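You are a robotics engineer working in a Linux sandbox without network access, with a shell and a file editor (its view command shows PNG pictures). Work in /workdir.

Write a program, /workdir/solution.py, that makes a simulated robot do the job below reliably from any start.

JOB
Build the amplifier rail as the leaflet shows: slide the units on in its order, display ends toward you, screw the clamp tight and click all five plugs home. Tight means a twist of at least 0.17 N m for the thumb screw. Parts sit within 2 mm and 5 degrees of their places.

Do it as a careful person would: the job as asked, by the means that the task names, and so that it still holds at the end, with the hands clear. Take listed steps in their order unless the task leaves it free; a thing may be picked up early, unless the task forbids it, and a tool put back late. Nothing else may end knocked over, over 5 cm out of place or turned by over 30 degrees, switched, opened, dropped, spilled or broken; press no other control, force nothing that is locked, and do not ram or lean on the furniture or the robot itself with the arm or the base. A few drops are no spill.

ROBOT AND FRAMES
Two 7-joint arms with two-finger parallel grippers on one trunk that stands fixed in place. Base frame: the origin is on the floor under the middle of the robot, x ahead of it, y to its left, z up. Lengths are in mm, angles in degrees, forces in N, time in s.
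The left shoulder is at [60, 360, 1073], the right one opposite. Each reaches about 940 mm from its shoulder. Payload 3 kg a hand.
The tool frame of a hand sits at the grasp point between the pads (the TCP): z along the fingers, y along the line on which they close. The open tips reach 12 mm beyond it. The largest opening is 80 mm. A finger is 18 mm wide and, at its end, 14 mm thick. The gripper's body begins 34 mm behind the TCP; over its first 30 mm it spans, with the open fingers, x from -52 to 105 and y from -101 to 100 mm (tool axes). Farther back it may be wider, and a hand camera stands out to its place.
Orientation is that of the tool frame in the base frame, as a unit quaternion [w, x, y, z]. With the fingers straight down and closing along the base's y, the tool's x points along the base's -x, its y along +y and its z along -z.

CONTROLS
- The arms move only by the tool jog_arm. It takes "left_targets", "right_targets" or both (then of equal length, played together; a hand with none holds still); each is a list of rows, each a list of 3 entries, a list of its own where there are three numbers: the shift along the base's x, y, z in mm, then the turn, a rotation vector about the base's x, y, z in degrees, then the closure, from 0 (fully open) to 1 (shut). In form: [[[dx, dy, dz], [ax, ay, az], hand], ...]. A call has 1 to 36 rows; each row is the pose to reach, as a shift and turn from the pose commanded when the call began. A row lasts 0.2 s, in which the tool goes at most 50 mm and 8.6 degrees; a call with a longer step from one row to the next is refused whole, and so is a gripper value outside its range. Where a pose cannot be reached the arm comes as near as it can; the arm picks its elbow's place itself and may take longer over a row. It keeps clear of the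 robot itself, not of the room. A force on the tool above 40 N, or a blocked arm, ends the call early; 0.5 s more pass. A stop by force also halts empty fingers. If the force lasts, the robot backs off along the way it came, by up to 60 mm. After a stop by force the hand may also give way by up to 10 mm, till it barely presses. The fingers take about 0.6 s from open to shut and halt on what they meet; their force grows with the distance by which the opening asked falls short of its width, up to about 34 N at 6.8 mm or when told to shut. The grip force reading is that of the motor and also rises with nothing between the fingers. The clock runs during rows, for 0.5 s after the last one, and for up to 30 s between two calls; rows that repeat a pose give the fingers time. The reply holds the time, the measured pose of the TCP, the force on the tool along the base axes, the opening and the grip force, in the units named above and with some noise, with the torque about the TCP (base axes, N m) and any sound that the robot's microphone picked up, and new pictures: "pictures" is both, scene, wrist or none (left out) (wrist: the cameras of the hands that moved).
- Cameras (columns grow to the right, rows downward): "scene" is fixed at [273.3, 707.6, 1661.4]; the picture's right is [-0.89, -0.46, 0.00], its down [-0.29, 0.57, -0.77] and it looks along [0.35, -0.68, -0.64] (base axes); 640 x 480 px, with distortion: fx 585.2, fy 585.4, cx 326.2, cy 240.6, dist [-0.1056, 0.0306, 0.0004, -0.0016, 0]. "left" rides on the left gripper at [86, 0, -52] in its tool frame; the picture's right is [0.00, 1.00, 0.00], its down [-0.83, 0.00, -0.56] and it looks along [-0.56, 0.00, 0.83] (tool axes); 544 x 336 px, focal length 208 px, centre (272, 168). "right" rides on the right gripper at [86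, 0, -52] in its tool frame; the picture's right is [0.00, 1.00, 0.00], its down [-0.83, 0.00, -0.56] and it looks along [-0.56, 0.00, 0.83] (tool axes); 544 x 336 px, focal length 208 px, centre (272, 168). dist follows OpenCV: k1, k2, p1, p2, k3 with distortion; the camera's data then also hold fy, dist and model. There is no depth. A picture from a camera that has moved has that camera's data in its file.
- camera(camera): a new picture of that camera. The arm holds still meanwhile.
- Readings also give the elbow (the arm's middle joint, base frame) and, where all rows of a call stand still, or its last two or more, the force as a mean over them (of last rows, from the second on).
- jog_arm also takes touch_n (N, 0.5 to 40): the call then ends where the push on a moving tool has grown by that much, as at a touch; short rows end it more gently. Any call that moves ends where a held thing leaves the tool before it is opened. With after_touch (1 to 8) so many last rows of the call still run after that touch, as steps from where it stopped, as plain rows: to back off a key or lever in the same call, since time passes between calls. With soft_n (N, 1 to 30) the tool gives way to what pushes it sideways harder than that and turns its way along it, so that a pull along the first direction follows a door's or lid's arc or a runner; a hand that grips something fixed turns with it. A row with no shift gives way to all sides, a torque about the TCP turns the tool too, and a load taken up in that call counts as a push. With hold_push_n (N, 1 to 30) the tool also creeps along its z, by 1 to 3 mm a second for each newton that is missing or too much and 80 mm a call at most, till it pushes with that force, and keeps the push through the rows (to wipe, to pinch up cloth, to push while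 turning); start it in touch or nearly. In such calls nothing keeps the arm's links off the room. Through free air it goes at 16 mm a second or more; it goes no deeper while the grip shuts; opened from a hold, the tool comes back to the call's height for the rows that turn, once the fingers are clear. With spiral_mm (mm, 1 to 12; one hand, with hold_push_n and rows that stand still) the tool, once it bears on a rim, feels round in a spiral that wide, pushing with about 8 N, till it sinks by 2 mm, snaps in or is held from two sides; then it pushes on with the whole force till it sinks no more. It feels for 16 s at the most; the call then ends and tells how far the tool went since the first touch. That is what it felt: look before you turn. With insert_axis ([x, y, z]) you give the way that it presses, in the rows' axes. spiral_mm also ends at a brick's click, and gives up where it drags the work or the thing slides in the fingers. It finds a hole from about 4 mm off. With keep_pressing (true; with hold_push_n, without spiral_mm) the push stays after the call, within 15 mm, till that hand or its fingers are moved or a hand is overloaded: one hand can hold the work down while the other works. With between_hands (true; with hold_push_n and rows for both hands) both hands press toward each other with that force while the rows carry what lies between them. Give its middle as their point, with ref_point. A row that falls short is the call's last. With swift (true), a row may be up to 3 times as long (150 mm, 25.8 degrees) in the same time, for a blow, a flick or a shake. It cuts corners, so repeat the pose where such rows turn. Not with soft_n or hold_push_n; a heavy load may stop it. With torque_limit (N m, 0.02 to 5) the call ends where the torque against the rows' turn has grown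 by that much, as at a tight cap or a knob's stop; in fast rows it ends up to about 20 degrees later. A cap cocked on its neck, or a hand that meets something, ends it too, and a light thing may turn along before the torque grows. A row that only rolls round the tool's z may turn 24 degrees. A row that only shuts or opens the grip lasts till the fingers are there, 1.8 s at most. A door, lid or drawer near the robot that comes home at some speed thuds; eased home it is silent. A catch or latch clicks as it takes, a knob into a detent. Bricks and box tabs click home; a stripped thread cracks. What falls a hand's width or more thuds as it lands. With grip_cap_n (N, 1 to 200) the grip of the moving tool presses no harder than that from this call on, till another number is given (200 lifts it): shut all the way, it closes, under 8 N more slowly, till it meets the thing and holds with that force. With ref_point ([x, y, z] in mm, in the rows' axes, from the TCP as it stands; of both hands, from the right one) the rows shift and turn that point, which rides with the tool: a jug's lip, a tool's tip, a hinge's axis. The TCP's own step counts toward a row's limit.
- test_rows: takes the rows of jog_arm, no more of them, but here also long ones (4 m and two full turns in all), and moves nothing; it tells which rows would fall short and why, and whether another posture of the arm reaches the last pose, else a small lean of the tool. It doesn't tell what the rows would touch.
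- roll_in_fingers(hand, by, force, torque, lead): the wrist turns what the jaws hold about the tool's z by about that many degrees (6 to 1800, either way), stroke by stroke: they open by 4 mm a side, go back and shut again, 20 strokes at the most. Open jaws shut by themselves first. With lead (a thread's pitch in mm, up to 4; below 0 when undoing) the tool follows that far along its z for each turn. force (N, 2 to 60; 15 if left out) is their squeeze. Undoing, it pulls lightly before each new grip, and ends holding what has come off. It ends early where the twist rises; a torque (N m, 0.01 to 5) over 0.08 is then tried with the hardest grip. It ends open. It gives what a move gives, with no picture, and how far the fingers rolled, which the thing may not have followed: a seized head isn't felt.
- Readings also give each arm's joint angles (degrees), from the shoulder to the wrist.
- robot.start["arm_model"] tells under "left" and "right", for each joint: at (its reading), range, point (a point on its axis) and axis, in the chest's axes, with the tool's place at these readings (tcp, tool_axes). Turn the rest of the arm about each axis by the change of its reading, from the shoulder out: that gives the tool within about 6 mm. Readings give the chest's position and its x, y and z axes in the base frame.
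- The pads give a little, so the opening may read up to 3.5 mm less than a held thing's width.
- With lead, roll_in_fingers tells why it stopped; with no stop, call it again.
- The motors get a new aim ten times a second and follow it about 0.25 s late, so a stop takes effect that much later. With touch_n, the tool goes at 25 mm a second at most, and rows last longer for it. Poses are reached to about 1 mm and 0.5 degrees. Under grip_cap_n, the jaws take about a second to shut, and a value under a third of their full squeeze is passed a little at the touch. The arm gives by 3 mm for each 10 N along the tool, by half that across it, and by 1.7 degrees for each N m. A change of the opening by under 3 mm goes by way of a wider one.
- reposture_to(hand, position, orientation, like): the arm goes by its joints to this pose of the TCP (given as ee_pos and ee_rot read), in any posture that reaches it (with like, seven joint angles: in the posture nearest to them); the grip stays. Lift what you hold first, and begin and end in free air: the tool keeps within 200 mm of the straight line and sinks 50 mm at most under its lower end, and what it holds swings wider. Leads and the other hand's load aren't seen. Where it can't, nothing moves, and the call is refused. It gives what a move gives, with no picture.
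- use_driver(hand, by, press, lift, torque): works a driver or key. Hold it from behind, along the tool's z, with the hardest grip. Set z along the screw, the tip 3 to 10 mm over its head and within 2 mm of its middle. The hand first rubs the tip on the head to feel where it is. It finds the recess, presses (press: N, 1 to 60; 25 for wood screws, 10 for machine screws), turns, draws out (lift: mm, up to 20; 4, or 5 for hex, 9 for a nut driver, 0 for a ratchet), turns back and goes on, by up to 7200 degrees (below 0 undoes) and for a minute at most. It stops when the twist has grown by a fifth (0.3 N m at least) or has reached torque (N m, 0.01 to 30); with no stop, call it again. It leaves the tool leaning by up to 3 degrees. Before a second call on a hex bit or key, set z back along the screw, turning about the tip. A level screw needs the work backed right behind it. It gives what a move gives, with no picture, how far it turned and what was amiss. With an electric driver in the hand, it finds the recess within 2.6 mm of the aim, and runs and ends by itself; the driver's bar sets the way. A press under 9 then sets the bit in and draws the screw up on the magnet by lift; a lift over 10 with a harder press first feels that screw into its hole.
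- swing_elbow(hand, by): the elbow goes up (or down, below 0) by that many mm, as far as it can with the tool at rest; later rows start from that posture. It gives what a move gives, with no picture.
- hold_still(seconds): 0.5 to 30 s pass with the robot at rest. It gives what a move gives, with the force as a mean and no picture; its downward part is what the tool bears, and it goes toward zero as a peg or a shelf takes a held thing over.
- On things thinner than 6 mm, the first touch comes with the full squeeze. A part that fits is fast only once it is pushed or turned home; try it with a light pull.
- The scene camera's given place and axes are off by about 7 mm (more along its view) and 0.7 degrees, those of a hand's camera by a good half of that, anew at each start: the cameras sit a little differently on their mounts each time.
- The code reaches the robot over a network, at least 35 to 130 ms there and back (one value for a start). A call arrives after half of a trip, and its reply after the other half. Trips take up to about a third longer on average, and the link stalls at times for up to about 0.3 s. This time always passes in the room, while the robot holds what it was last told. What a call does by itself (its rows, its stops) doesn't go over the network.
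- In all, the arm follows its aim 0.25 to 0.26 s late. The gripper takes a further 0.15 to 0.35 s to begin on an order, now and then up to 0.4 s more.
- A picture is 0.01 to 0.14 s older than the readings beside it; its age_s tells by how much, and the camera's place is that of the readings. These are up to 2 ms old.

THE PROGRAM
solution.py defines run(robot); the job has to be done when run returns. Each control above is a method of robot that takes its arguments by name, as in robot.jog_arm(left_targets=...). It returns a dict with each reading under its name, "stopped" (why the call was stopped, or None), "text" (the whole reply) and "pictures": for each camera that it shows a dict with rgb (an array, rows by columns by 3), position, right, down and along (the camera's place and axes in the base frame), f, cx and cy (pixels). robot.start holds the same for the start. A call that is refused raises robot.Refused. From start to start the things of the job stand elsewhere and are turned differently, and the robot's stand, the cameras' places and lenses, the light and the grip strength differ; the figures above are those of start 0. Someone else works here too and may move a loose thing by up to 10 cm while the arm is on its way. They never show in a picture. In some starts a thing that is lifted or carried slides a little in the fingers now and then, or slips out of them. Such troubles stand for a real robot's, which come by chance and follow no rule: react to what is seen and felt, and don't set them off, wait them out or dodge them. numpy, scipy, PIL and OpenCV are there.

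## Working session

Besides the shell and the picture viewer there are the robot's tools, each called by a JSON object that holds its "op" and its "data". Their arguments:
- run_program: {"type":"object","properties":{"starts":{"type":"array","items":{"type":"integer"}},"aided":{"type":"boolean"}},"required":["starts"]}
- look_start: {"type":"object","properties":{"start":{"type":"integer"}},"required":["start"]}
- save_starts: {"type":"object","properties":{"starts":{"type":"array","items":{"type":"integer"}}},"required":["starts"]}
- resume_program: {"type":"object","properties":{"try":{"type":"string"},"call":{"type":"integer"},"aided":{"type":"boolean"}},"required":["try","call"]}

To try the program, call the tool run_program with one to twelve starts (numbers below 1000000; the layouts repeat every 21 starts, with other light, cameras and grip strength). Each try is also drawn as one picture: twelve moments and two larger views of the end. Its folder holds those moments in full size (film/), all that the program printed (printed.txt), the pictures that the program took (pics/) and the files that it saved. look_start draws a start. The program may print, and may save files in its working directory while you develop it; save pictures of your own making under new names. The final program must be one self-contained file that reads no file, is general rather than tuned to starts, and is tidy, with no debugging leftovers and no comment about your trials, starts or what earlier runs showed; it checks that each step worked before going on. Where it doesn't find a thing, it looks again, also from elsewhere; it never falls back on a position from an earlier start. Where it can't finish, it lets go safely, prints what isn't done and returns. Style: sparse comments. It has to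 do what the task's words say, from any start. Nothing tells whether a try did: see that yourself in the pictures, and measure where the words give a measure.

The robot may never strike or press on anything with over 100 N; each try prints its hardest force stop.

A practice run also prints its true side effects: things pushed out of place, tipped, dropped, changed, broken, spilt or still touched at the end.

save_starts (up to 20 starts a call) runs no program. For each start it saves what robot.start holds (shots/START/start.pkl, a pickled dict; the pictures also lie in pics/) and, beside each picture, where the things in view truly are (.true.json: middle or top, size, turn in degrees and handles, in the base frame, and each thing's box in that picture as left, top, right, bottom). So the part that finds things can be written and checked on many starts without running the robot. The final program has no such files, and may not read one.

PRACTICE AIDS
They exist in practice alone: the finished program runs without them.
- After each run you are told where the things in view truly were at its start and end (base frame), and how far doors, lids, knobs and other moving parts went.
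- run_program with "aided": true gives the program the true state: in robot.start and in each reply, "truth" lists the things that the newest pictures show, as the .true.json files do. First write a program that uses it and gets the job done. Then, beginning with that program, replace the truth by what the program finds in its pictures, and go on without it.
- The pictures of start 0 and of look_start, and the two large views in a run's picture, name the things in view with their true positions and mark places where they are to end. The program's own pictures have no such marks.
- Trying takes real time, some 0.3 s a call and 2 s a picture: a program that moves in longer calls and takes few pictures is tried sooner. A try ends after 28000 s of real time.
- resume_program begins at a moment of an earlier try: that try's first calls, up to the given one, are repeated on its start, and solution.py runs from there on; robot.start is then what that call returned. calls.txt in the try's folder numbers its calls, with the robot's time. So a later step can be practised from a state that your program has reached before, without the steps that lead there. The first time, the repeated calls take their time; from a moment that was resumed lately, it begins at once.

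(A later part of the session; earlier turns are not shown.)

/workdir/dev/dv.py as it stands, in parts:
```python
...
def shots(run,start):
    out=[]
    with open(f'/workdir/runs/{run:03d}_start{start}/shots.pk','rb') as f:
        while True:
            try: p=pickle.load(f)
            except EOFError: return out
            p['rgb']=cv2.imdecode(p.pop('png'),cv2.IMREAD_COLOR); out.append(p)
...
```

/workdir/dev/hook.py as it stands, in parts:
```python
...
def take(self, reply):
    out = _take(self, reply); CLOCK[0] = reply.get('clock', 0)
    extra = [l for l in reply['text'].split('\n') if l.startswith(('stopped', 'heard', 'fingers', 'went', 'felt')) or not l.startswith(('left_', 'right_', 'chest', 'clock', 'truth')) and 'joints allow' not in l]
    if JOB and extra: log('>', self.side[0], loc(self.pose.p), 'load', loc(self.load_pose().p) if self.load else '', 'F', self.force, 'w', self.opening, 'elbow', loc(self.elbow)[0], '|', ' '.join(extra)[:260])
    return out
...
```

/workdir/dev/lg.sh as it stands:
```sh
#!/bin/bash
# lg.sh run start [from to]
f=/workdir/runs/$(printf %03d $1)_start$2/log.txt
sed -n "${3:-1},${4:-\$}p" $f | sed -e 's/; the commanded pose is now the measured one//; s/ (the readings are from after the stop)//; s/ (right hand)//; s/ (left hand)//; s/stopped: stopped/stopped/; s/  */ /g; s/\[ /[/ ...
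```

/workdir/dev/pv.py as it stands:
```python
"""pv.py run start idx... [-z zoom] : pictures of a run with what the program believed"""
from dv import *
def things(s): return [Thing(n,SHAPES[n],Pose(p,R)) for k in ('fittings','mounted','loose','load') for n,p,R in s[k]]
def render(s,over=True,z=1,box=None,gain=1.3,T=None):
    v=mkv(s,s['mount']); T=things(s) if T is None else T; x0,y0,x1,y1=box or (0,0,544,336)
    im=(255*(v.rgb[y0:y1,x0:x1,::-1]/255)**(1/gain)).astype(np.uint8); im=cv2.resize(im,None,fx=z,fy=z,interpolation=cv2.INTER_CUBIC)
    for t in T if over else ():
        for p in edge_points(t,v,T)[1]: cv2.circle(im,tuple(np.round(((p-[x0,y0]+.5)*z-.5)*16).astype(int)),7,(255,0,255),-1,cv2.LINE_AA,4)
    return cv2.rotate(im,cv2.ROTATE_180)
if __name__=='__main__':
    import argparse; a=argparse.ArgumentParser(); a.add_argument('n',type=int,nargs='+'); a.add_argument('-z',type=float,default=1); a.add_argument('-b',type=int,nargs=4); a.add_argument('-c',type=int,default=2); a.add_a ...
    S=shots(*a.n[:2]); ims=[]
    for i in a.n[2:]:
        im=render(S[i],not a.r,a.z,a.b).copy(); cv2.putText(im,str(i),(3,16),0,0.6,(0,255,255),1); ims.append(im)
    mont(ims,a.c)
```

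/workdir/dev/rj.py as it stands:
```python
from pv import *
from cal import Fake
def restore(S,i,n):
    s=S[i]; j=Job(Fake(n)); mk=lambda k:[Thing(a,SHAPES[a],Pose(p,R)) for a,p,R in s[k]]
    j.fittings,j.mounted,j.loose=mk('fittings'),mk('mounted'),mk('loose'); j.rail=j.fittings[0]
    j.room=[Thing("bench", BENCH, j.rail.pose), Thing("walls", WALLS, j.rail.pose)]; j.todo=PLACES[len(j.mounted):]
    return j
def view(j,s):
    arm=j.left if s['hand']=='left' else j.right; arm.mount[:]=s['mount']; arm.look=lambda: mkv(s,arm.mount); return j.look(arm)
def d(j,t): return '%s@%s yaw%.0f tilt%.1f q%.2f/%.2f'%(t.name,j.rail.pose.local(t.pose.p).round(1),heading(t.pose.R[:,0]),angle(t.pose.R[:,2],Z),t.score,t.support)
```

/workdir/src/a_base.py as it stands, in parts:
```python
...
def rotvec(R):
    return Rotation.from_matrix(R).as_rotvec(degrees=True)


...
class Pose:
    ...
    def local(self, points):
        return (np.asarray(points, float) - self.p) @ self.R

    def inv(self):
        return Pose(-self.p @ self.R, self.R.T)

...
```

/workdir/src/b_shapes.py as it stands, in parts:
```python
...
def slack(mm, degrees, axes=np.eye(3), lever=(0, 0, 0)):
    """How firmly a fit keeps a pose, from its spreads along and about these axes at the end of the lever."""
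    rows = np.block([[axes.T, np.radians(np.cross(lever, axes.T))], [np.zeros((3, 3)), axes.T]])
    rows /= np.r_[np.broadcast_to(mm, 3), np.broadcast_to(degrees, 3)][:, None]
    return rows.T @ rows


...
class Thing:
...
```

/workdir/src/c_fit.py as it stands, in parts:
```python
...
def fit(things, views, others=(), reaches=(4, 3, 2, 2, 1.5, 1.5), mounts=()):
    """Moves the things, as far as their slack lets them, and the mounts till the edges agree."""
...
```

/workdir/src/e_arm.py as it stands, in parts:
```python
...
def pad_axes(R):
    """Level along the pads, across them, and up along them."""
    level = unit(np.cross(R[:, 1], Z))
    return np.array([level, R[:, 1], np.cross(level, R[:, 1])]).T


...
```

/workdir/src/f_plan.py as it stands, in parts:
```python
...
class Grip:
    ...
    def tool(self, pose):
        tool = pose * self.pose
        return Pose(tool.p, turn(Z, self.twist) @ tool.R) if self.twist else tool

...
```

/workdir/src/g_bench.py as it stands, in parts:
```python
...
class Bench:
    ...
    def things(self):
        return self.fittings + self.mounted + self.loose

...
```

View /workdir/v/a.png

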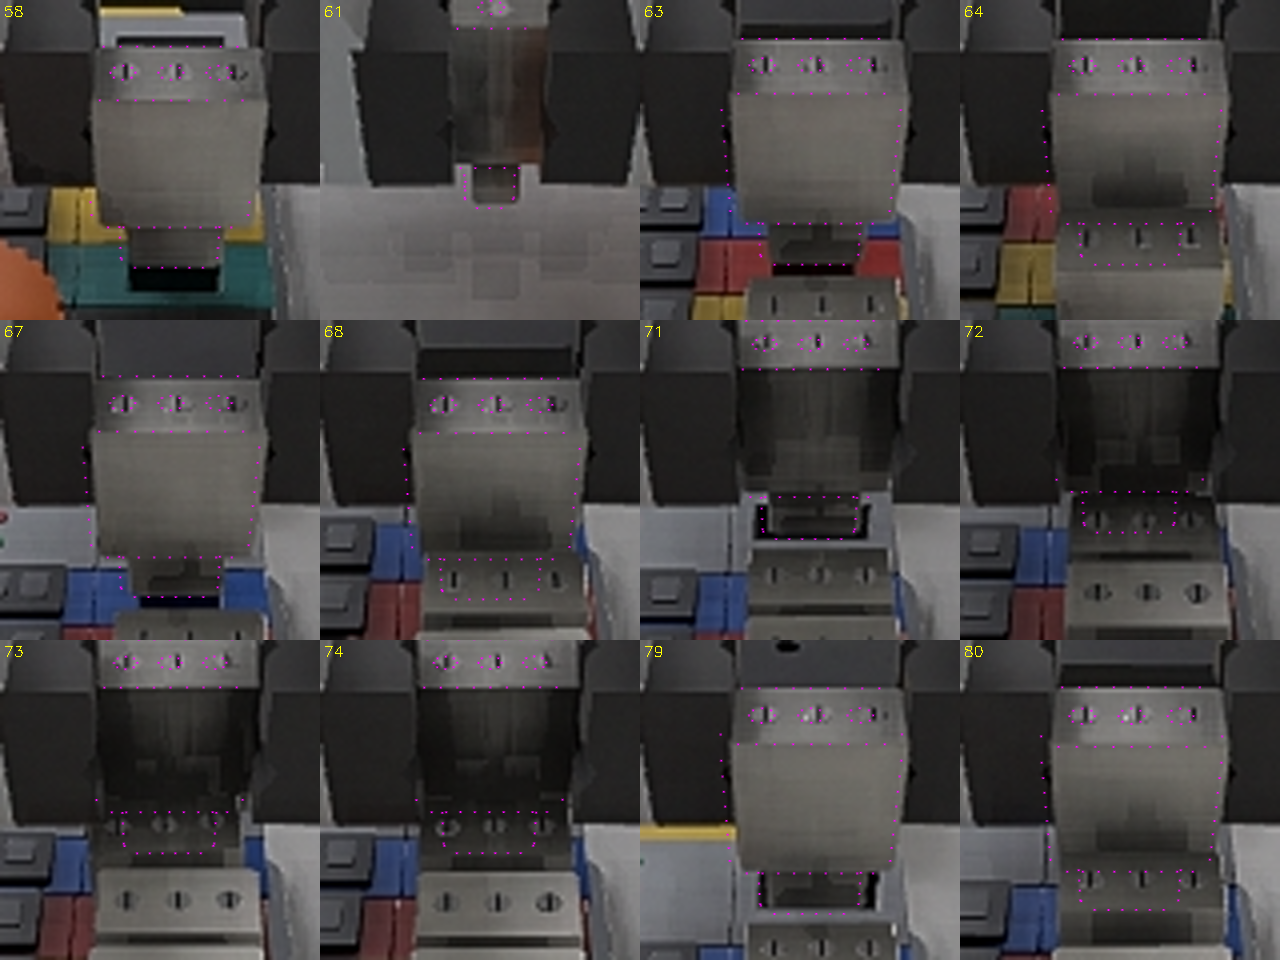

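```bash
cd /workdir/dev; cat > t9.py <<'E'
from rj import *
for n in map(int,sys.argv[2:]):
  S=shots(int(sys.argv[1]),n); print('start',n); first=None
  for i,s in enumerate(S):
    if s['name']=='hover': first=None
    if s['name']!='check_hold' or s['hand']!='right': continue
    v=mkv(s,s['mount']); T=things(s); part=T[-1]; tool=Pose(s['tcp'],s['R'])
    first=first or tool.inv()*part.pose
    pose=tool*first; axes=pad_axes(tool.R); out=[]
    for mm in (0.1,3):
        g=Thing(part.name,part.shape,pose,slack([mm,1.0,3],[0.5,5,0.5],axes,tool.p-pose.p)); fit([g],[v],T[:-1],(6,4,3,2,2,1.5))
        dp=(g.pose(pose.local(tool.p))-tool.p)@axes; sg=np.sign(axes[:,0]@tool.R[:,0])
        out.append('x%5.1f y%5.1f z%5.1f p%5.1f s%.2f'%(dp[0]*sg,dp[1],dp[2],rotvec(g.pose.R@pose.R.T)@axes[:,1],g.support))
    print('%3d %-6s'%(i,part.name[:6]),' | '.join(out))
E
python t9.py 26 31 22
```

```text
start 31
 17 white  x -0.0 y -0.8 z  0.1 p -1.4 s0.70 | x  0.1 y -0.9 z  0.1 p -1.2 s0.71
 19 yellow x  0.0 y -0.9 z -0.5 p  0.2 s0.70 | x  0.0 y -0.9 z -0.4 p  0.1 s0.70
 21 white  x -0.0 y -0.9 z  0.2 p -1.5 s0.60 | x -1.2 y -0.9 z -0.5 p -0.6 s0.66
 23 gatewa x -0.1 y -0.9 z -0.2 p  0.3 s0.75 | x -0.3 y -0.9 z -0.4 p  0.3 s0.78
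 26 blue a x -0.0 y -1.0 z  0.4 p -0.1 s0.60 | x -0.7 y -0.9 z -0.0 p  0.5 s0.68
 29 red am x -0.0 y -0.7 z  0.2 p -0.7 s0.72 | x -0.6 y -0.9 z -0.0 p -0.3 s0.75
 32 yellow x  0.0 y -0.8 z -0.2 p  0.6 s0.76 | x  0.2 y -0.8 z -0.1 p  0.4 s0.76
 35 teal a x -0.0 y -0.8 z  0.1 p -0.1 s0.66 | x -0.7 y -0.9 z -0.2 p  0.8 s0.70
 38 end un x -0.0 y -0.6 z -0.0 p -0.3 s0.58 | x -0.7 y -0.8 z -0.5 p  0.5 s0.64
 41 clamp  x -0.0 y -1.0 z -0.1 p  0.9 s0.74 | x -1.1 y -0.7 z -0.8 p  0.7 s0.81
 48 screw  x -0.0 y -0.7 z -0.7 p -1.3 s0.61 | x -1.0 y -0.8 z -1.3 p -1.6 s0.65
 50 screw  x -0.0 y -0.8 z -0.9 p -0.6 s0.51 | x -0.5 y -0.7 z -1.9 p  0.1 s0.53
 51 screw  x -0.0 y -0.9 z -0.4 p -0.4 s0.52 | x -0.6 y -0.7 z -1.6 p -0.4 s0.56
 52 screw  x -0.0 y -0.8 z -0.5 p -0.7 s0.49 | x -0.4 y -0.8 z -1.3 p  0.4 s0.49
 57 white  x -0.0 y -0.8 z  0.4 p -0.5 s0.66 | x -1.0 y -0.9 z -0.3 p  0.2 s0.68
 58 white  x -0.0 y -0.8 z  0.5 p -0.5 s0.64 | x -1.3 y -0.8 z -0.5 p  0.4 s0.68
 61 white  x -0.0 y -0.8 z  0.2 p -0.7 s0.64 | x -1.5 y -0.8 z -0.6 p -0.4 s0.69
 63 white  x -0.0 y -0.9 z -0.0 p  0.1 s0.66 | x -0.5 y -0.9 z -0.4 p  0.5 s0.65
 64 white  x -0.0 y -0.9 z -0.1 p  0.7 s0.60 | x -0.6 y -0.9 z -0.4 p  0.6 s0.58
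 67 white  x -0.0 y -0.8 z -0.2 p -0.1 s0.57 | x -1.3 y -0.7 z -1.1 p  0.4 s0.61
 68 white  x -0.0 y -0.8 z -0.3 p  1.0 s0.60 | x -0.4 y -0.8 z -0.5 p  0.8 s0.61
 71 white  x  0.0 y -0.6 z  0.3 p  0.7 s0.61 | x  0.4 y -0.6 z  0.4 p  0.6 s0.61
 72 white  x -0.0 y -0.5 z  0.2 p  0.3 s0.58 | x -0.1 y  0.3 z  0.1 p  0.2 s0.56
 73 white  x -0.0 y  0.3 z  0.2 p  0.3 s0.51 | x -0.1 y  0.3 z  0.1 p  0.2 s0.59
 74 white  x  0.0 y -0.4 z  0.2 p  0.2 s0.61 | x -0.1 y  0.3 z  0.2 p  0.2 s0.57
 79 white  x -0.0 y -0.9 z  0.2 p -2.5 s0.63 | x -1.1 y -0.9 z -0.5 p -0.9 s0.66
 80 white  x -0.0 y -0.9 z  0.1 p  0.0 s0.56 | x -1.0 y -0.9 z -0.5 p -0.3 s0.61
 83 green  x -0.0 y -0.8 z  0.3 p -1.5 s0.67 | x -1.5 y -0.8 z -0.9 p  0.0 s0.71
 84 green  x -0.0 y -0.8 z  0.3 p -1.2 s0.63 | x -1.5 y -0.8 z -1.0 p  0.7 s0.69
start 22
 17 white  x -0.0 y  0.5 z  0.2 p -0.9 s0.75 | x -0.4 y  0.5 z  0.1 p -0.6 s0.76
 20 white  x -0.0 y  0.5 z  0.1 p  1.5 s0.65 | x -1.8 y  0.5 z -0.9 p  1.1 s0.71
 24 gatewa x -0.0 y  0.9 z  0.3 p  0.6 s0.55 | x -1.2 y  0.4 z -0.2 p  0.3 s0.76
 27 blue a x -0.0 y  0.5 z  0.4 p  0.3 s0.70 | x -1.0 y  0.4 z -0.1 p  1.4 s0.77
 30 red am x  0.0 y  0.5 z -0.1 p  0.1 s0.75 | x  0.2 y  0.5 z  0.0 p -0.1 s0.76
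 33 yellow x -0.0 y  0.5 z  0.1 p -0.3 s0.74 | x -0.3 y  0.5 z -0.1 p  0.0 s0.77
 36 teal a x -0.0 y  0.5 z  0.1 p  0.3 s0.74 | x -0.5 y  0.5 z -0.1 p  0.7 s0.78
 39 end un x -0.0 y  0.6 z -0.1 p  0.6 s0.70 | x -0.7 y  0.4 z -0.3 p  0.9 s0.72
 42 clamp  x  0.0 y  0.6 z -0.2 p  1.5 s0.76 | x  0.1 y  0.6 z -0.2 p  1.5 s0.76
 45 screw  x  0.0 y  0.6 z -0.6 p  0.2 s0.58 | x -0.0 y  0.6 z -0.6 p  0.1 s0.58
 46 screw  x  0.0 y  0.6 z -0.5 p  0.2 s0.59 | x  0.0 y  0.6 z -0.6 p  0.2 s0.60
 51 white  x -0.0 y  0.5 z  0.1 p -0.3 s0.71 | x -0.2 y  0.6 z  0.0 p -0.2 s0.72
 52 white  x -0.0 y  0.5 z  0.1 p -0.4 s0.68 | x -0.3 y  0.6 z -0.1 p -0.2 s0.68
 59 white  x  0.0 y  0.5 z -0.3 p -0.0 s0.64 | x  0.1 y  0.5 z -0.2 p -0.1 s0.64
 60 white  x  0.0 y  0.5 z  0.0 p -2.0 s0.63 | x  0.6 y  0.4 z  0.4 p -1.8 s0.63
 63 white  x  0.0 y  0.4 z -0.1 p  0.1 s0.69 | x  0.2 y  0.5 z -0.0 p  0.0 s0.69
 64 white  x  0.0 y  0.5 z -0.1 p  0.1 s0.65 | x  0.5 y  0.4 z  0.2 p  0.3 s0.64
 69 white  x -0.0 y  0.4 z -0.6 p  0.1 s0.68 | x -0.1 y  0.4 z -0.6 p  0.1 s0.68
 70 white  x  0.0 y  0.5 z -0.6 p  0.4 s0.64 | x -0.1 y  0.5 z -0.7 p  0.0 s0.62
 73 green  x -0.0 y  0.5 z  0.5 p -1.6 s0.64 | x -1.4 y  0.6 z -0.5 p  0.1 s0.71
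 74 green  x -0.0 y  0.5 z  0.2 p  1.4 s0.64 | x -1.4 y  0.5 z -0.5 p  0.7 s0.71
```

```bash
cd /workdir; n=$(grep -n "slide_on end" runs/026_start27/log.txt | head -1 | cut -d: -f1); W=170 dev/lg.sh 26 27 $n | grep -v "^ *[a-z].*@" | head -75
```

```text
 472 slide_on end unit on the rail
 472 hover right end unit@[295.9 33.5 18.] yaw-69 tilt0 q0.69/0.51 grip[5. 0. 27.] z[0. 0. -1.] w72 3
 474 > r [71.1 0. 88.] load F [0.1 1. 0.3] w 77.5 elbow 174.7 | hardest press of base, trunk or arm so far: 43 N stops so far: 1
 476 > r [302.8 36.3 76.7] load F [0.8 0.6 0.4] w 77.5 elbow 271.4 | hardest press of base, trunk or arm so far: 43 N stops so far: 1
 477 > r [302.5 36.2 72.4] load F [-0.4 0.4 -0.1] w 77.5 elbow 268.6 | hardest press of base, trunk or arm so far: 43 N stops so far: 1
 477 pic 47
 477 seen end unit@[296. 33.7 18.] yaw-70 tilt0 q0.64/0.53
 477 = [end unit@[296. 33.7 18.] yaw-70 tilt0 q0.64/0.53, view] 1s
 477 grasp right end unit@[296. 33.7 18.] yaw-70 tilt0 q0.69/0.51 grip[5. 0. 27.] z[0. 0. -1.] w72
 480 > r [300.7 36.3 55.3] load F [1. 0. -0.2] w 77.5 elbow 271.5 | hardest press of base, trunk or arm so far: 43 N stops so far: 1
 480 > r [300.8 35.3 51.] load F [-0.8 0.1 0.7] w 77.5 elbow 270.3 | hardest press of base, trunk or arm so far: 43 N stops so far: 1
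 483 > r [300.2 36.2 27.4] load F [-0.1 0.2 -0.3] w 77.5 elbow 269.5 | hardest press of base, trunk or arm so far: 43 N stops so far: 1
 485 > r [300.1 36.3 27.6] load F [-0.3 0.6 0.1] w 71.8 elbow 269.5 | hardest press of base, trunk or arm so far: 43 N stops so far: 1
 485 = None w 71.8 F [-0.3 0.6 0.1] 0s
 486 > r [300.5 35.3 42.5] load [296.1 33.6 14.9] F [-0.8 0.1 -0.6] w 71.8 elbow 268.0 | hardest press of base, trunk or arm so far: 43 N stops so far: 1
 489 > r [150.5 0. 92.6] load [145.6 0. 65.] F [-0.2 0.4 -1.4] w 71.8 elbow 204.7 | hardest press of base, trunk or arm so far: 43 N stops so far: 1
 491 > r [150.6 0.2 56.9] load [145.8 0.2 29.3] F [-0.6 1.2 -0.3] w 71.8 elbow 201.6 | hardest press of base, trunk or arm so far: 43 N stops so far: 1
 491 pic 48
 491 = view end unit@[144.4 0.9 46.7] yaw-90 tilt0 q0.69/0.64 grip[6.8 0.1 28.5] z[-0.01 -0. -1.] w72 w 71.8 0s
 491 = None [725.51 -37.65 740.] -90.00 0s
 491 set_on end unit on the rail 0
 492 > r [151.9 -0.8 52.] load [145.1 -1. 23.5] F [0.1 -0.4 -0.2] w 71.8 elbow 202.5 | hardest press of base, trunk or arm so far: 43 N stops so far: 1
 493 > r [153. 0.5 52.9] load [146.3 0.3 24.4] F [0.5 0.8 -0.6] w 71.8 elbow 198.0 | hardest press of base, trunk or arm so far: 43 N stops so far: 1
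 494 > r [152.7 0.6 53.1] load [145.8 0.6 24.7] F [0.7 0.6 -0.1] w 71.8 elbow 202.9 | hardest press of base, trunk or arm so far: 43 N stops so far: 1
 496 > r [153.1 0.2 45.8] load [146.2 0.2 17.4] F [-1.1 -0.4 -0.3] w 71.8 elbow 200.5 | hardest press of base, trunk or arm so far: 43 N stops so far: 1 stopped in row 7:
 497 > r [153.1 0.2 45.8] load [146.2 0.2 17.4] F [-0.1 0. -0.7] w 71.8 elbow 200.5 | hardest press of base, trunk or arm so far: 43 N stops so far: 1
 497 slide end unit on the rail
 501 > r [91.5 1.2 48.4] load [84.6 1.2 20.] F [0.5 -1. 2.7] w 71.8 elbow 185.2 | hardest press of base, trunk or arm so far: 43 N stops so far: 1
 506 > r [86.2 0.1 48.6] load [79.3 0.1 20.2] F [0.4 -0.6 0.1] w 71.8 elbow 180.8 | hardest press of base, trunk or arm so far: 43 N stops so far: 1 stopped in row 21: th
 507 > r [85.9 0.6 47.5] load [79. 0.6 19.1] F [-0.3 -0.3 -0.2] w 77.8 elbow 183.7 | hardest press of base, trunk or arm so far: 43 N stops so far: 1
 509 > r [85.9 0.8 91.6] load F [-0.3 -0.2 -0.5] w 77.8 elbow 186.3 | hardest press of base, trunk or arm so far: 43 N stops so far: 1
 509 pic 49
 509 = None [725.16 -36.84 740.] -89.98 0s
 509 seen_in end unit on the rail [view]
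 509 = end unit@[80.8 0.4 33.1] yaw-90 tilt0 q0.51/0.23 0s
 509 !! the end unit on the rail is not in its place
 509 recover the end unit on the rail is not in its place
 509 views_of [725.55 -117.67 773.06]
 511 > r [86.1 0.5 109.5] load F [-0.4 0.2 -1.3] w 77.8 elbow 191.1 | hardest press of base, trunk or arm so far: 43 N stops so far: 1
 512 > r [79.9 -0.9 151.2] load F [0.1 0.7 0.4] w 77.8 elbow 194.6 | hardest press of base, trunk or arm so far: 43 N stops so far: 1
 512 pic 50
 513 > r [79.9 -0.9 151.1] load F [0.9 -0.3 -0.6] w 77.8 elbow 194.6 | hardest press of base, trunk or arm so far: 43 N stops so far: 1
 517 > r [81.2 0.4 150.9] load F [0. 0. 1.] w 77.8 elbow 226.1 | hardest press of base, trunk or arm so far: 43 N stops so far: 1
 517 pic 51
 518 > r [81.2 0.3 150.8] load F [-0.2 0.4 -0.4] w 77.8 elbow 226.1 | hardest press of base, trunk or arm so far: 43 N stops so far: 1
 523 > r [80.6 -0.6 149.8] load F [-0.6 0. -0.2] w 77.8 elbow 167.6 | hardest press of base, trunk or arm so far: 43 N stops so far: 1
 525 > r [81.1 -0.5 150.] load F [0.2 -0.2 -0.6] w 77.8 elbow 155.1 | hardest press of base, trunk or arm so far: 43 N stops so far: 1
 525 pic 52
 525 = [view, view, view] 2s
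 525 take_stock [view, view, view] [[575.55 875.55]
 [-267.67 32.33]]
 525 = None 
 525 seen_in end unit on the rail [view, view, view]
 525 = end unit@[89.8 0.1 33.] yaw-90 tilt2 q0.41/0.30 0s
 525 slide_on end unit on the rail
 525 hover right end unit@[86.9 0.3 39.4] yaw-90 tilt31 q0.67/0.47 grip[5. 0. 27.] z[0. 0. -1.] w72 3
 536 > r [81. -0.5 150.1] load F [0.1 -0.4 0.3] w 77.8 elbow 155.1 | hardest press of base, trunk or arm so far: 43 N stops so far: 1
 540 > r [86.7 0.4 94.6] load F [-0.1 0.3 0.7] w 77.8 elbow 135.0 | hardest press of base, trunk or arm so far: 43 N stops so far: 1
 540 pic 53
 540 seen end unit@[86.5 0.6 38.7] yaw-90 tilt31 q0.71/0.58
 540 = [end unit@[86.5 0.6 38.7] yaw-90 tilt31 q0.71/0.58, view] 0s
 540 !! the end unit lies the other way round
 540 recover the end unit lies the other way round
 540 slide_on end unit on the rail
 540 hover right end unit@[86.4 0.6 38.2] yaw90 tilt32 q0.67/0.47 grip[5. 0. 27.] z[0. 0. -1.] w72 3
 541 > r [86.7 0.4 94.6] load F [0.2 0. 0.5] w 77.8 elbow 135.0 | hardest press of base, trunk or arm so far: 43 N stops so far: 1
 546 > r [79.1 0.1 92.9] load F [0.1 0.3 0.1] w 77.8 elbow 87.3 | hardest press of base, trunk or arm so far: 43 N stops so far: 1
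 548 > r [77.8 0.4 93.4] load F [-0.4 -0.2 -0.6] w 77.8 elbow 79.2 | hardest press of base, trunk or arm so far: 43 N stops so far: 1
 548 > r [77.6 0.6 87.7] load F [-0.9 0.4 -0.6] w 77.8 elbow 83.6 | hardest press of base, trunk or arm so far: 43 N stops so far: 1
 548 pic 54
 548 seen end unit@[88.3 1.1 38.4] yaw90 tilt32 q0.41/0.78
 548 = [end unit@[88.3 1.1 38.4] yaw90 tilt32 q0.41/0.78, view] 1s
 548 grasp right end unit@[88.3 1.1 38.4] yaw90 tilt32 q0.67/0.47 grip[5. 0. 27.] z[0. 0. -1.] w72
 551 > r [79. 0. 71.1] load F [-0.6 0.1 0.3] w 77.8 elbow 83.2 | hardest press of base, trunk or arm so far: 43 N stops so far: 1
 552 > r [79.9 1.2 67.2] load F [-1. -0.1 -0.7] w 77.8 elbow 81.4 | hardest press of base, trunk or arm so far: 43 N stops so far: 1
```

```bash
cd /workdir; sed -i "s/'left_', 'right_', 'chest', 'clock', 'truth'/'left_', 'right_', 'chest', 'clock', 'truth', 'hardest', 'stops so'/" dev/hook.py; sed -i 's/| grep -v .^ \*\[0-9\]\* align./| grep -v "stops so far: [0-9]*$" | sed "s,hardest press.*stops so far: [0-9]*,," &/; s/; s\/  \*\/ \/g/; s\/the force on the tool changed by as much as was asked.*\/touch\/&/' dev/lg.sh; cat dev/lg.sh; n=$(grep -n "blocked" runs/026_start27/log.txt | head -1 | cut -d: -f1); W=200 dev/lg.sh 26 27 $((n-22)) $((n+8)); echo ....;  n=$(grep -n "pic 54" runs/026_start27/log.txt | head -1 | cut -d: -f1); W=170 dev/lg.sh 26 27 $n | grep -v "^ *[a-z].*@" | head -50
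```

```text
#!/bin/bash
# lg.sh run start [from to]
f=/workdir/runs/$(printf %03d $1)_start$2/log.txt
sed -n "${3:-1},${4:-\$}p" $f | sed -e 's/; the commanded pose is now the measured one//; s/ (the readings are from after the stop)//; s/ (right hand)//; s/ (left hand)//; s/stopped: stopped/stopped/; s/the force on the tool changed by as much as was asked.*/touch/; s/  */ /g; s/\[ /[/g; s/ \]/]/g' | grep -v "stops so far: [0-9]*$" | sed "s,hardest press.*stops so far: [0-9]*,," | grep -v '^ *[0-9]* align' | grep -v '^ *[0-9]* check_hold' | cut -c1-${W:-190}
....
 548 pic 54
 548 seen end unit@[88.3 1.1 38.4] yaw90 tilt32 q0.41/0.78
 548 = [end unit@[88.3 1.1 38.4] yaw90 tilt32 q0.41/0.78, view] 1s
 548 grasp right end unit@[88.3 1.1 38.4] yaw90 tilt32 q0.67/0.47 grip[5. 0. 27.] z[0. 0. -1.] w72
 557 = None w 71.9 F [-3.3 -0.1 0.8] 0s
 558 > r [80.2 0.3 44.9] load [97.8 0.3 24.] F [-2. -0.1 -0.3] w 71.9 elbow 84.5 |  stopped in row 3: touch
 558 !! stopped in row 3: touch
 558 recover stopped in row 3: touch
 560 > r [80.2 0.2 44.9] load [97.8 0.2 24.] F [-0.3 -0.5 -0.1] w 71.9 elbow 84.9 |  stopped in row 3: touch
 564 views_of [725.47 -125. 779.25]
 567 pic 55
 572 pic 56
 576 pic 57
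 576 = [view, view, view] 1s
 576 take_stock [view, view, view] [[575.47 875.47]
 [-275. 25.]]
 576 = None 
 576 seen_in end unit on the rail [view, view, view]
 576 = end unit@[78.6 0.3 33.] yaw-90 tilt0 q0.40/0.25 0s
 576 slide_on end unit on the rail
 576 hover right end unit@[86.8 0.6 38.8] yaw91 tilt31 q0.60/0.60 grip[5. 0. 27.] z[0. 0. -1.] w72 3
 589 pic 58
 589 seen end unit@[88. 0.7 38.4] yaw90 tilt31 q0.37/0.81
 589 = [end unit@[88. 0.7 38.4] yaw90 tilt31 q0.37/0.81, view] 1s
 589 grasp right end unit@[88. 0.7 38.4] yaw90 tilt31 q0.60/0.60 grip[5. 0. 27.] z[0. 0. -1.] w72
 599 = None w 71.9 F [-0.3 -0.5 0.8] 0s
 600 > r [79.4 -0.1 44.2] load [97.9 -0.2 23.5] F [-0.6 1.2 -0.7] w 71.9 elbow 82.8 |  stopped in row 3: touch
 600 !! stopped in row 3: touch
 600 recover stopped in row 3: touch
 601 > r [79.5 0.1 44.3] load [98. -0. 23.6] F [-0.1 -0.8 0.2] w 71.9 elbow 80.9 |  stopped in row 3: touch
 605 views_of [725.14 -125.31 778.93]
 608 pic 59
 613 pic 60
 618 pic 61
 618 = [view, view, view] 1s
 618 take_stock [view, view, view] [[575.14 875.14]
 [-275.31 24.69]]
 618 = None 
 618 seen_in end unit on the rail [view, view, view]
 618 = end unit@[79.1 0.1 33.2] yaw-90 tilt0 q0.40/0.25 0s
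 626 pic 62
 630 pic 63
 636 pic 64
 639 pic 65
 642 pic 66
 646 pic 67
 650 pic 68
 652 tuck 35
 653 = None elbow [106.3 -549.2 546.9] 0s
 660 pic 69sed: invalid option -- '1'
Usage: sed [OPTION]... {script-only-if-no-other-script} [input-file]...

  -n, --quiet, --silent
                 suppress automatic printing of pattern space
      --debug
                 annotate program execution
  -e script, --expression=script
                 add the script to the commands to be executed
  -f script-file, --file=script-file
                 add the contents of script-file to the commands to be executed
  --follow-symlinks
                 follow symlinks when processing in place
  -i[SUFFIX], --in-place[=SUFFIX]
                 edit files in place (makes backup if SUFFIX supplied)
  -l N, --line-length=N
                 specify the desired line-wrap length for the 'l' command
  --posix
                 disable all GNU extensions.
  -E, -r, --regexp-extended
                 use extended regular expressions in the script
                 (for portability use POSIX -E).
  -s, --separate
                 consider files as separate rather than as a single,
                 continuous long stream.
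      --sandbox
                 operate in sandbox mode (disable e/r/w commands).
  -u, --unbuffered
                 load minimal amounts of data from the input files and flush
                 the output buffers more often
  -z, --null-data
                 separate lines by NUL characters
      --help     display this help and exit
      --version  output version information and exit

If no -e, --expression, -f, or --file option is given, then the first
non-option argument is taken as the sed script to interpret.  All
remaining arguments are names of input files; if no input files are
specified, then the standard input is read.

GNU sed home page: <https://www.gnu.org/software/sed/>.
General help using GNU software: <https://www.gnu.org/gethelp/>.
```

View /workdir/runs/026_start27/film.png

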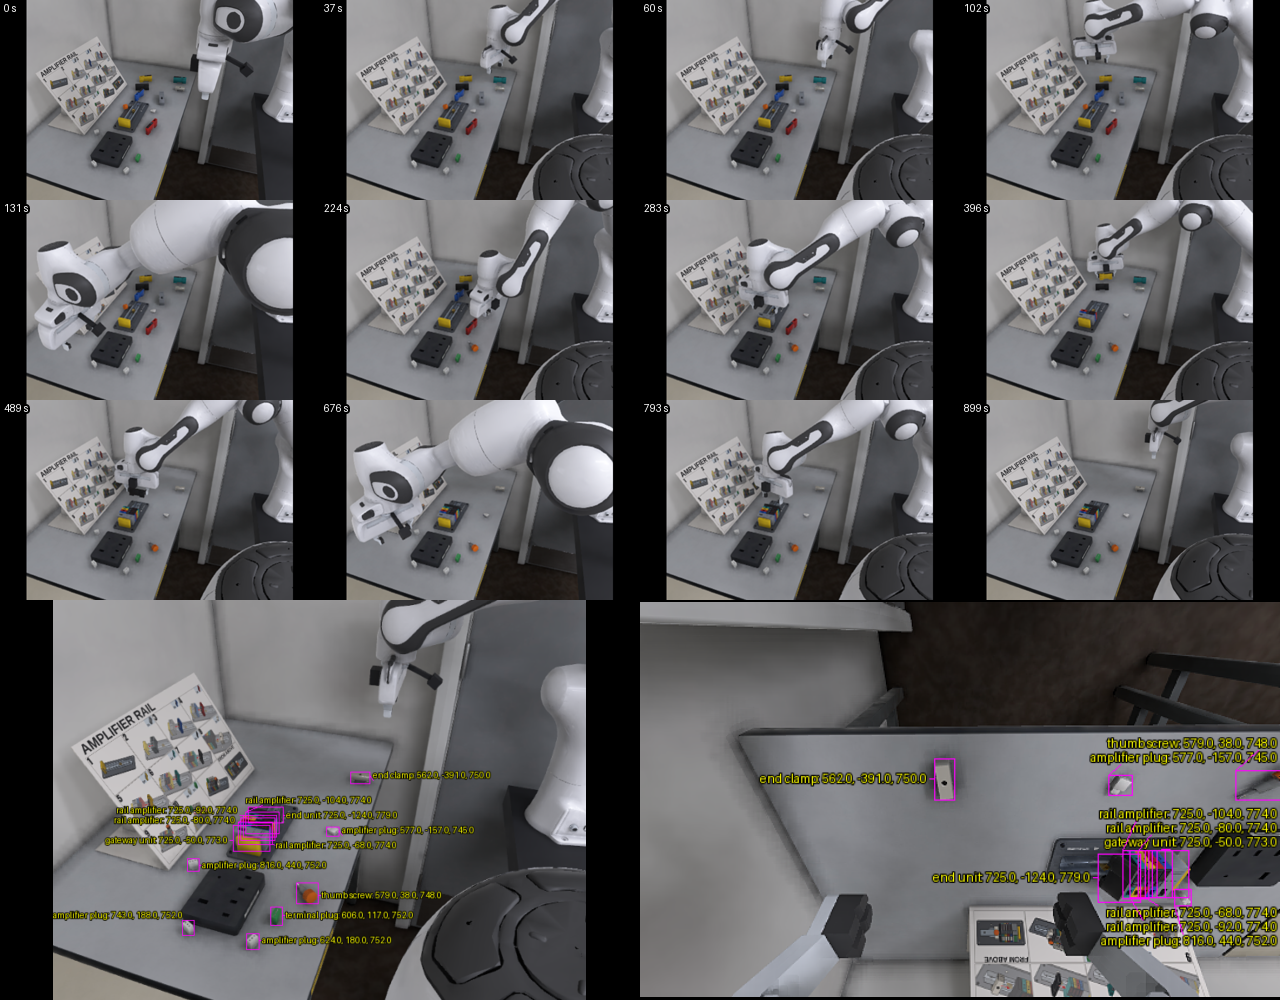

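```bash
cd /workdir; n=$(grep -n "hardest" runs/026_start27/log.txt | head -1 | cut -d: -f1); sed -n "$((n-14)),$((n+3))p" runs/026_start27/log.txt | cut -c1-330; grep -n "" runs/026_start27/calls.txt | sed -n 1,3p | cut -c1-200; ls runs/026_start27 runs/026_start27/film
```

```text
1:1 3.5 s jog_arm
2:2 4.3 s jog_arm
3:3 6.9 s jog_arm
runs/026_start27:
calls.txt
film
film.png
log.txt
pics
printed.txt
shots.pk
solution.py

runs/026_start27/film:
00_0s.png
01_37s.png
02_60s.png
03_102s.png
04_131s.png
05_224s.png
06_283s.png
07_396s.png
08_489s.png
09_676s.png
10_793s.png
11_899s.pngsed: invalid option -- '6'
Usage: sed [OPTION]... {script-only-if-no-other-script} [input-file]...

  -n, --quiet, --silent
                 suppress automatic printing of pattern space
      --debug
                 annotate program execution
  -e script, --expression=script
                 add the script to the commands to be executed
  -f script-file, --file=script-file
                 add the contents of script-file to the commands to be executed
  --follow-symlinks
                 follow symlinks when processing in place
  -i[SUFFIX], --in-place[=SUFFIX]
                 edit files in place (makes backup if SUFFIX supplied)
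  -l N, --line-length=N
                 specify the desired line-wrap length for the 'l' command
  --posix
                 disable all GNU extensions.
  -E, -r, --regexp-extended
                 use extended regular expressions in the script
                 (for portability use POSIX -E).
  -s, --separate
                 consider files as separate rather than as a single,
                 continuous long stream.
      --sandbox
                 operate in sandbox mode (disable e/r/w commands).
  -u, --unbuffered
                 load minimal amounts of data from the input files and flush
                 the output buffers more often
  -z, --null-data
                 separate lines by NUL characters
      --help     display this help and exit
      --version  output version information and exit

If no -e, --expression, -f, or --file option is given, then the first
non-option argument is taken as the sed script to interpret.  All
remaining arguments are names of input files; if no input files are
specified, then the standard input is read.

GNU sed home page: <https://www.gnu.org/software/sed/>.
General help using GNU software: <https://www.gnu.org/gethelp/>.
```

```bash
cd /workdir; n=$(grep -n "slide_on end" runs/026_start29/log.txt | head -1 | cut -d: -f1); W=170 dev/lg.sh 26 29 1 $((n+150)) | grep -v " pic " | grep -n "end unit\|take_stock\|look_for\|!!" | head -40 | cut -c1-200
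```

```text
8: 84 take_stock [view, view, view] [[563.12 1140.74]
24: white plug@[230.4 -110.5 12.] yaw-162 tilt0 q0.56/0.58 missing ['end unit', 'white plug'] mounts [2.04 -2.71 -1.27 0.29 -0.21 0.19] [2.2 -3.63 2.04 0.31 -0.19 0.41] 40s
122: 430 slide_on end unit on the rail
123: 430 look_for end unit
124: 490 take_stock [view, view, view] [[562.73 1141.21]
136: white plug@[-115.5 -97.8 12.] yaw152 tilt0 q0.60/0.67 missing ['end unit'] mounts [2.04 -2.71 -1.27 0.29 -0.21 0.19] [2.2 -3.63 2.04 0.31 -0.19 0.41] 17s
139: 574 take_stock [view, view, view] [[562.73 1141.21]
151: white plug@[-115.5 -97.8 12.] yaw152 tilt0 q0.60/0.67 missing ['end unit'] mounts [2.04 -2.71 -1.27 0.29 -0.21 0.19] [2.2 -3.63 2.04 0.31 -0.19 0.41] 12s
152: 574 !! no end unit was found
153: 574 recover no end unit was found
154: 574 slide_on end unit on the rail
155: 574 look_for end unit
156: 652 take_stock [view, view, view] [[562.73 1141.21]
169: end unit@[-43.5 17.1 15.2] yaw-82 tilt36 q0.33/0.41 missing [] mounts [2.04 -2.71 -1.27 0.29 -0.21 0.19] [2.2 -3.63 2.04 0.31 -0.19 0.41] 17s
170: 652 plan_shift end unit@[-43.5 17.1 15.2] yaw-82 tilt36 q0.33/0.41 3
172: 652 hover left end unit@[-43.5 17.1 15.2] yaw-82 tilt36 q0.33/0.41 grip[8.1 0. 19.6] z[-0.36 -0. -0.93] w72 3
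173: 678 seen end unit@[-43.5 17.3 15.2] yaw-82 tilt36 q0.14/0.39
174: 678 !! the end unit is not where it was
175: 678 !! the end unit is not where it was
176: 678 recover the end unit is not where it was
179: 697 take_stock [view, view, view] [[642.28 942.28]
192: end unit@[-4. -129.5 37.1] yaw-92 tilt44 q0.37/0.39 missing [] mounts [2.04 -2.71 -1.27 0.29 -0.21 0.19] [2.2 -3.63 2.04 0.31 -0.19 0.41] 7s
193: 697 seen_in end unit on the rail [view, view, view]
194: 697 = end unit@[78.8 -0. 33.2] yaw-89 tilt1 q0.18/0.43 0s
195: 697 slide_on end unit on the rail
196: 697 plan_shift end unit@[-4. -129.5 37.1] yaw-92 tilt44 q0.37/0.39 3
198: 697 hover right end unit@[-4. -129.5 37.1] yaw-92 tilt44 q0.37/0.39 grip[-0. 1.9 20.3] z[0. -0.43 -0.9] w12 3
199: 715 seen end unit@[-3. -128.4 37.3] yaw-92 tilt43 q0.08/0.14
200: 715 !! the end unit is not where it was
201: 715 !! the end unit is not where it was
202: 715 recover the end unit is not where it was
205: 729 take_stock [view, view, view] [[562.73 795.53]
217: white plug@[-115.5 -97.8 12.] yaw152 tilt0 q0.60/0.67 missing ['end unit'] mounts [2.04 -2.71 -1.27 0.29 -0.21 0.19] [2.2 -3.63 2.04 0.31 -0.19 0.41] 3s
218: 729 seen_in end unit on the rail [view, view, view]
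219: 729 = end unit@[79.1 -0.1 33.1] yaw-90 tilt0 q0.22/0.43 0s
220: 729 look_for end unit
```

```bash
cd /workdir; wc -l runs/026_start27/log.txt; grep -n -m2 -a "blocked\|forearm" runs/026_start27/log.txt | cut -c1-300; head -c 1500 runs/026_start27/log.txt; cd dev; python pv.py 26 29 3 4 5 6 7 8 -r -c 2
```

```text
812 runs/026_start27/log.txt
8:    58    > r [ 266.7 -202.4  223.4] load  F [1.  1.  0.8] w 79.6 elbow 380.9 | the right forearm leant on something, up to 111 N hardest press of base, trunk or arm so far: 43 N stops so far: 1 stopped in row 7 (right hand): the arm was blocked (forearm on something outside); the commanded pose i
9:    58    !! stopped in row 7 (right hand): the arm was blocked (forearm on something outside); the commanded pose is now the measured one
     0  survey 0
    27    tuck 35
    28      = None elbow [ 270.8 -416.9  534.6] 0s
    53    tuck 35
    54      = None elbow [ 175.1 -528.4  591.5] 0s
    54    tuck 35
    56      = None elbow [ 132.3 -546.9  571. ] 0s
    58    > r [ 266.7 -202.4  223.4] load  F [1.  1.  0.8] w 79.6 elbow 380.9 | the right forearm leant on something, up to 111 N hardest press of base, trunk or arm so far: 43 N stops so far: 1 stopped in row 7 (right hand): the arm was blocked (forearm on something outside); the commanded pose is now the measured one
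    58    !! stopped in row 7 (right hand): the arm was blocked (forearm on something outside); the commanded pose is now the measured one
    58  survey 15
    60    > l [348.7 500.4 996.7] load  F [ 0.4 -0.7  0.4] w 80.0 elbow -95.2 | hardest press of base, trunk or arm so far: 43 N stops so far: 1
    60    > r [ 523.5 -304.2  963.5] load  F [ 0.5 -0.4  0. ] w 79.6 elbow 123.4 | hardest press of base, trunk or arm so far: 43 N stops so far: 1
    62    > r [ 597.4 -208.9  895.3] load  F [ 0.4 -0.2  1. ] w 79.6 elbow 197.1 | hardest press of base, trunk or arm so far: 43 N stops so far: 1
    64    > r [ 597.3 -209.   895.3] load  F [1.3 0.3 0. ] w 79.6 elbow 197.1 | hardest press of base, trunk or arm so far: 43 N stops so far: 1
    67    > r [676.2 -60.3 913.3] load  F [0.4 0.5 0.8] w 79.6 elbow 219.9 | hardest press of base, trunk or arm so far: 43 N stops so far: 1
    68    > r [676.2 -60.4 913.3] load  F [-0.1 -1.2 -0.5] w 79.6 elbo
```

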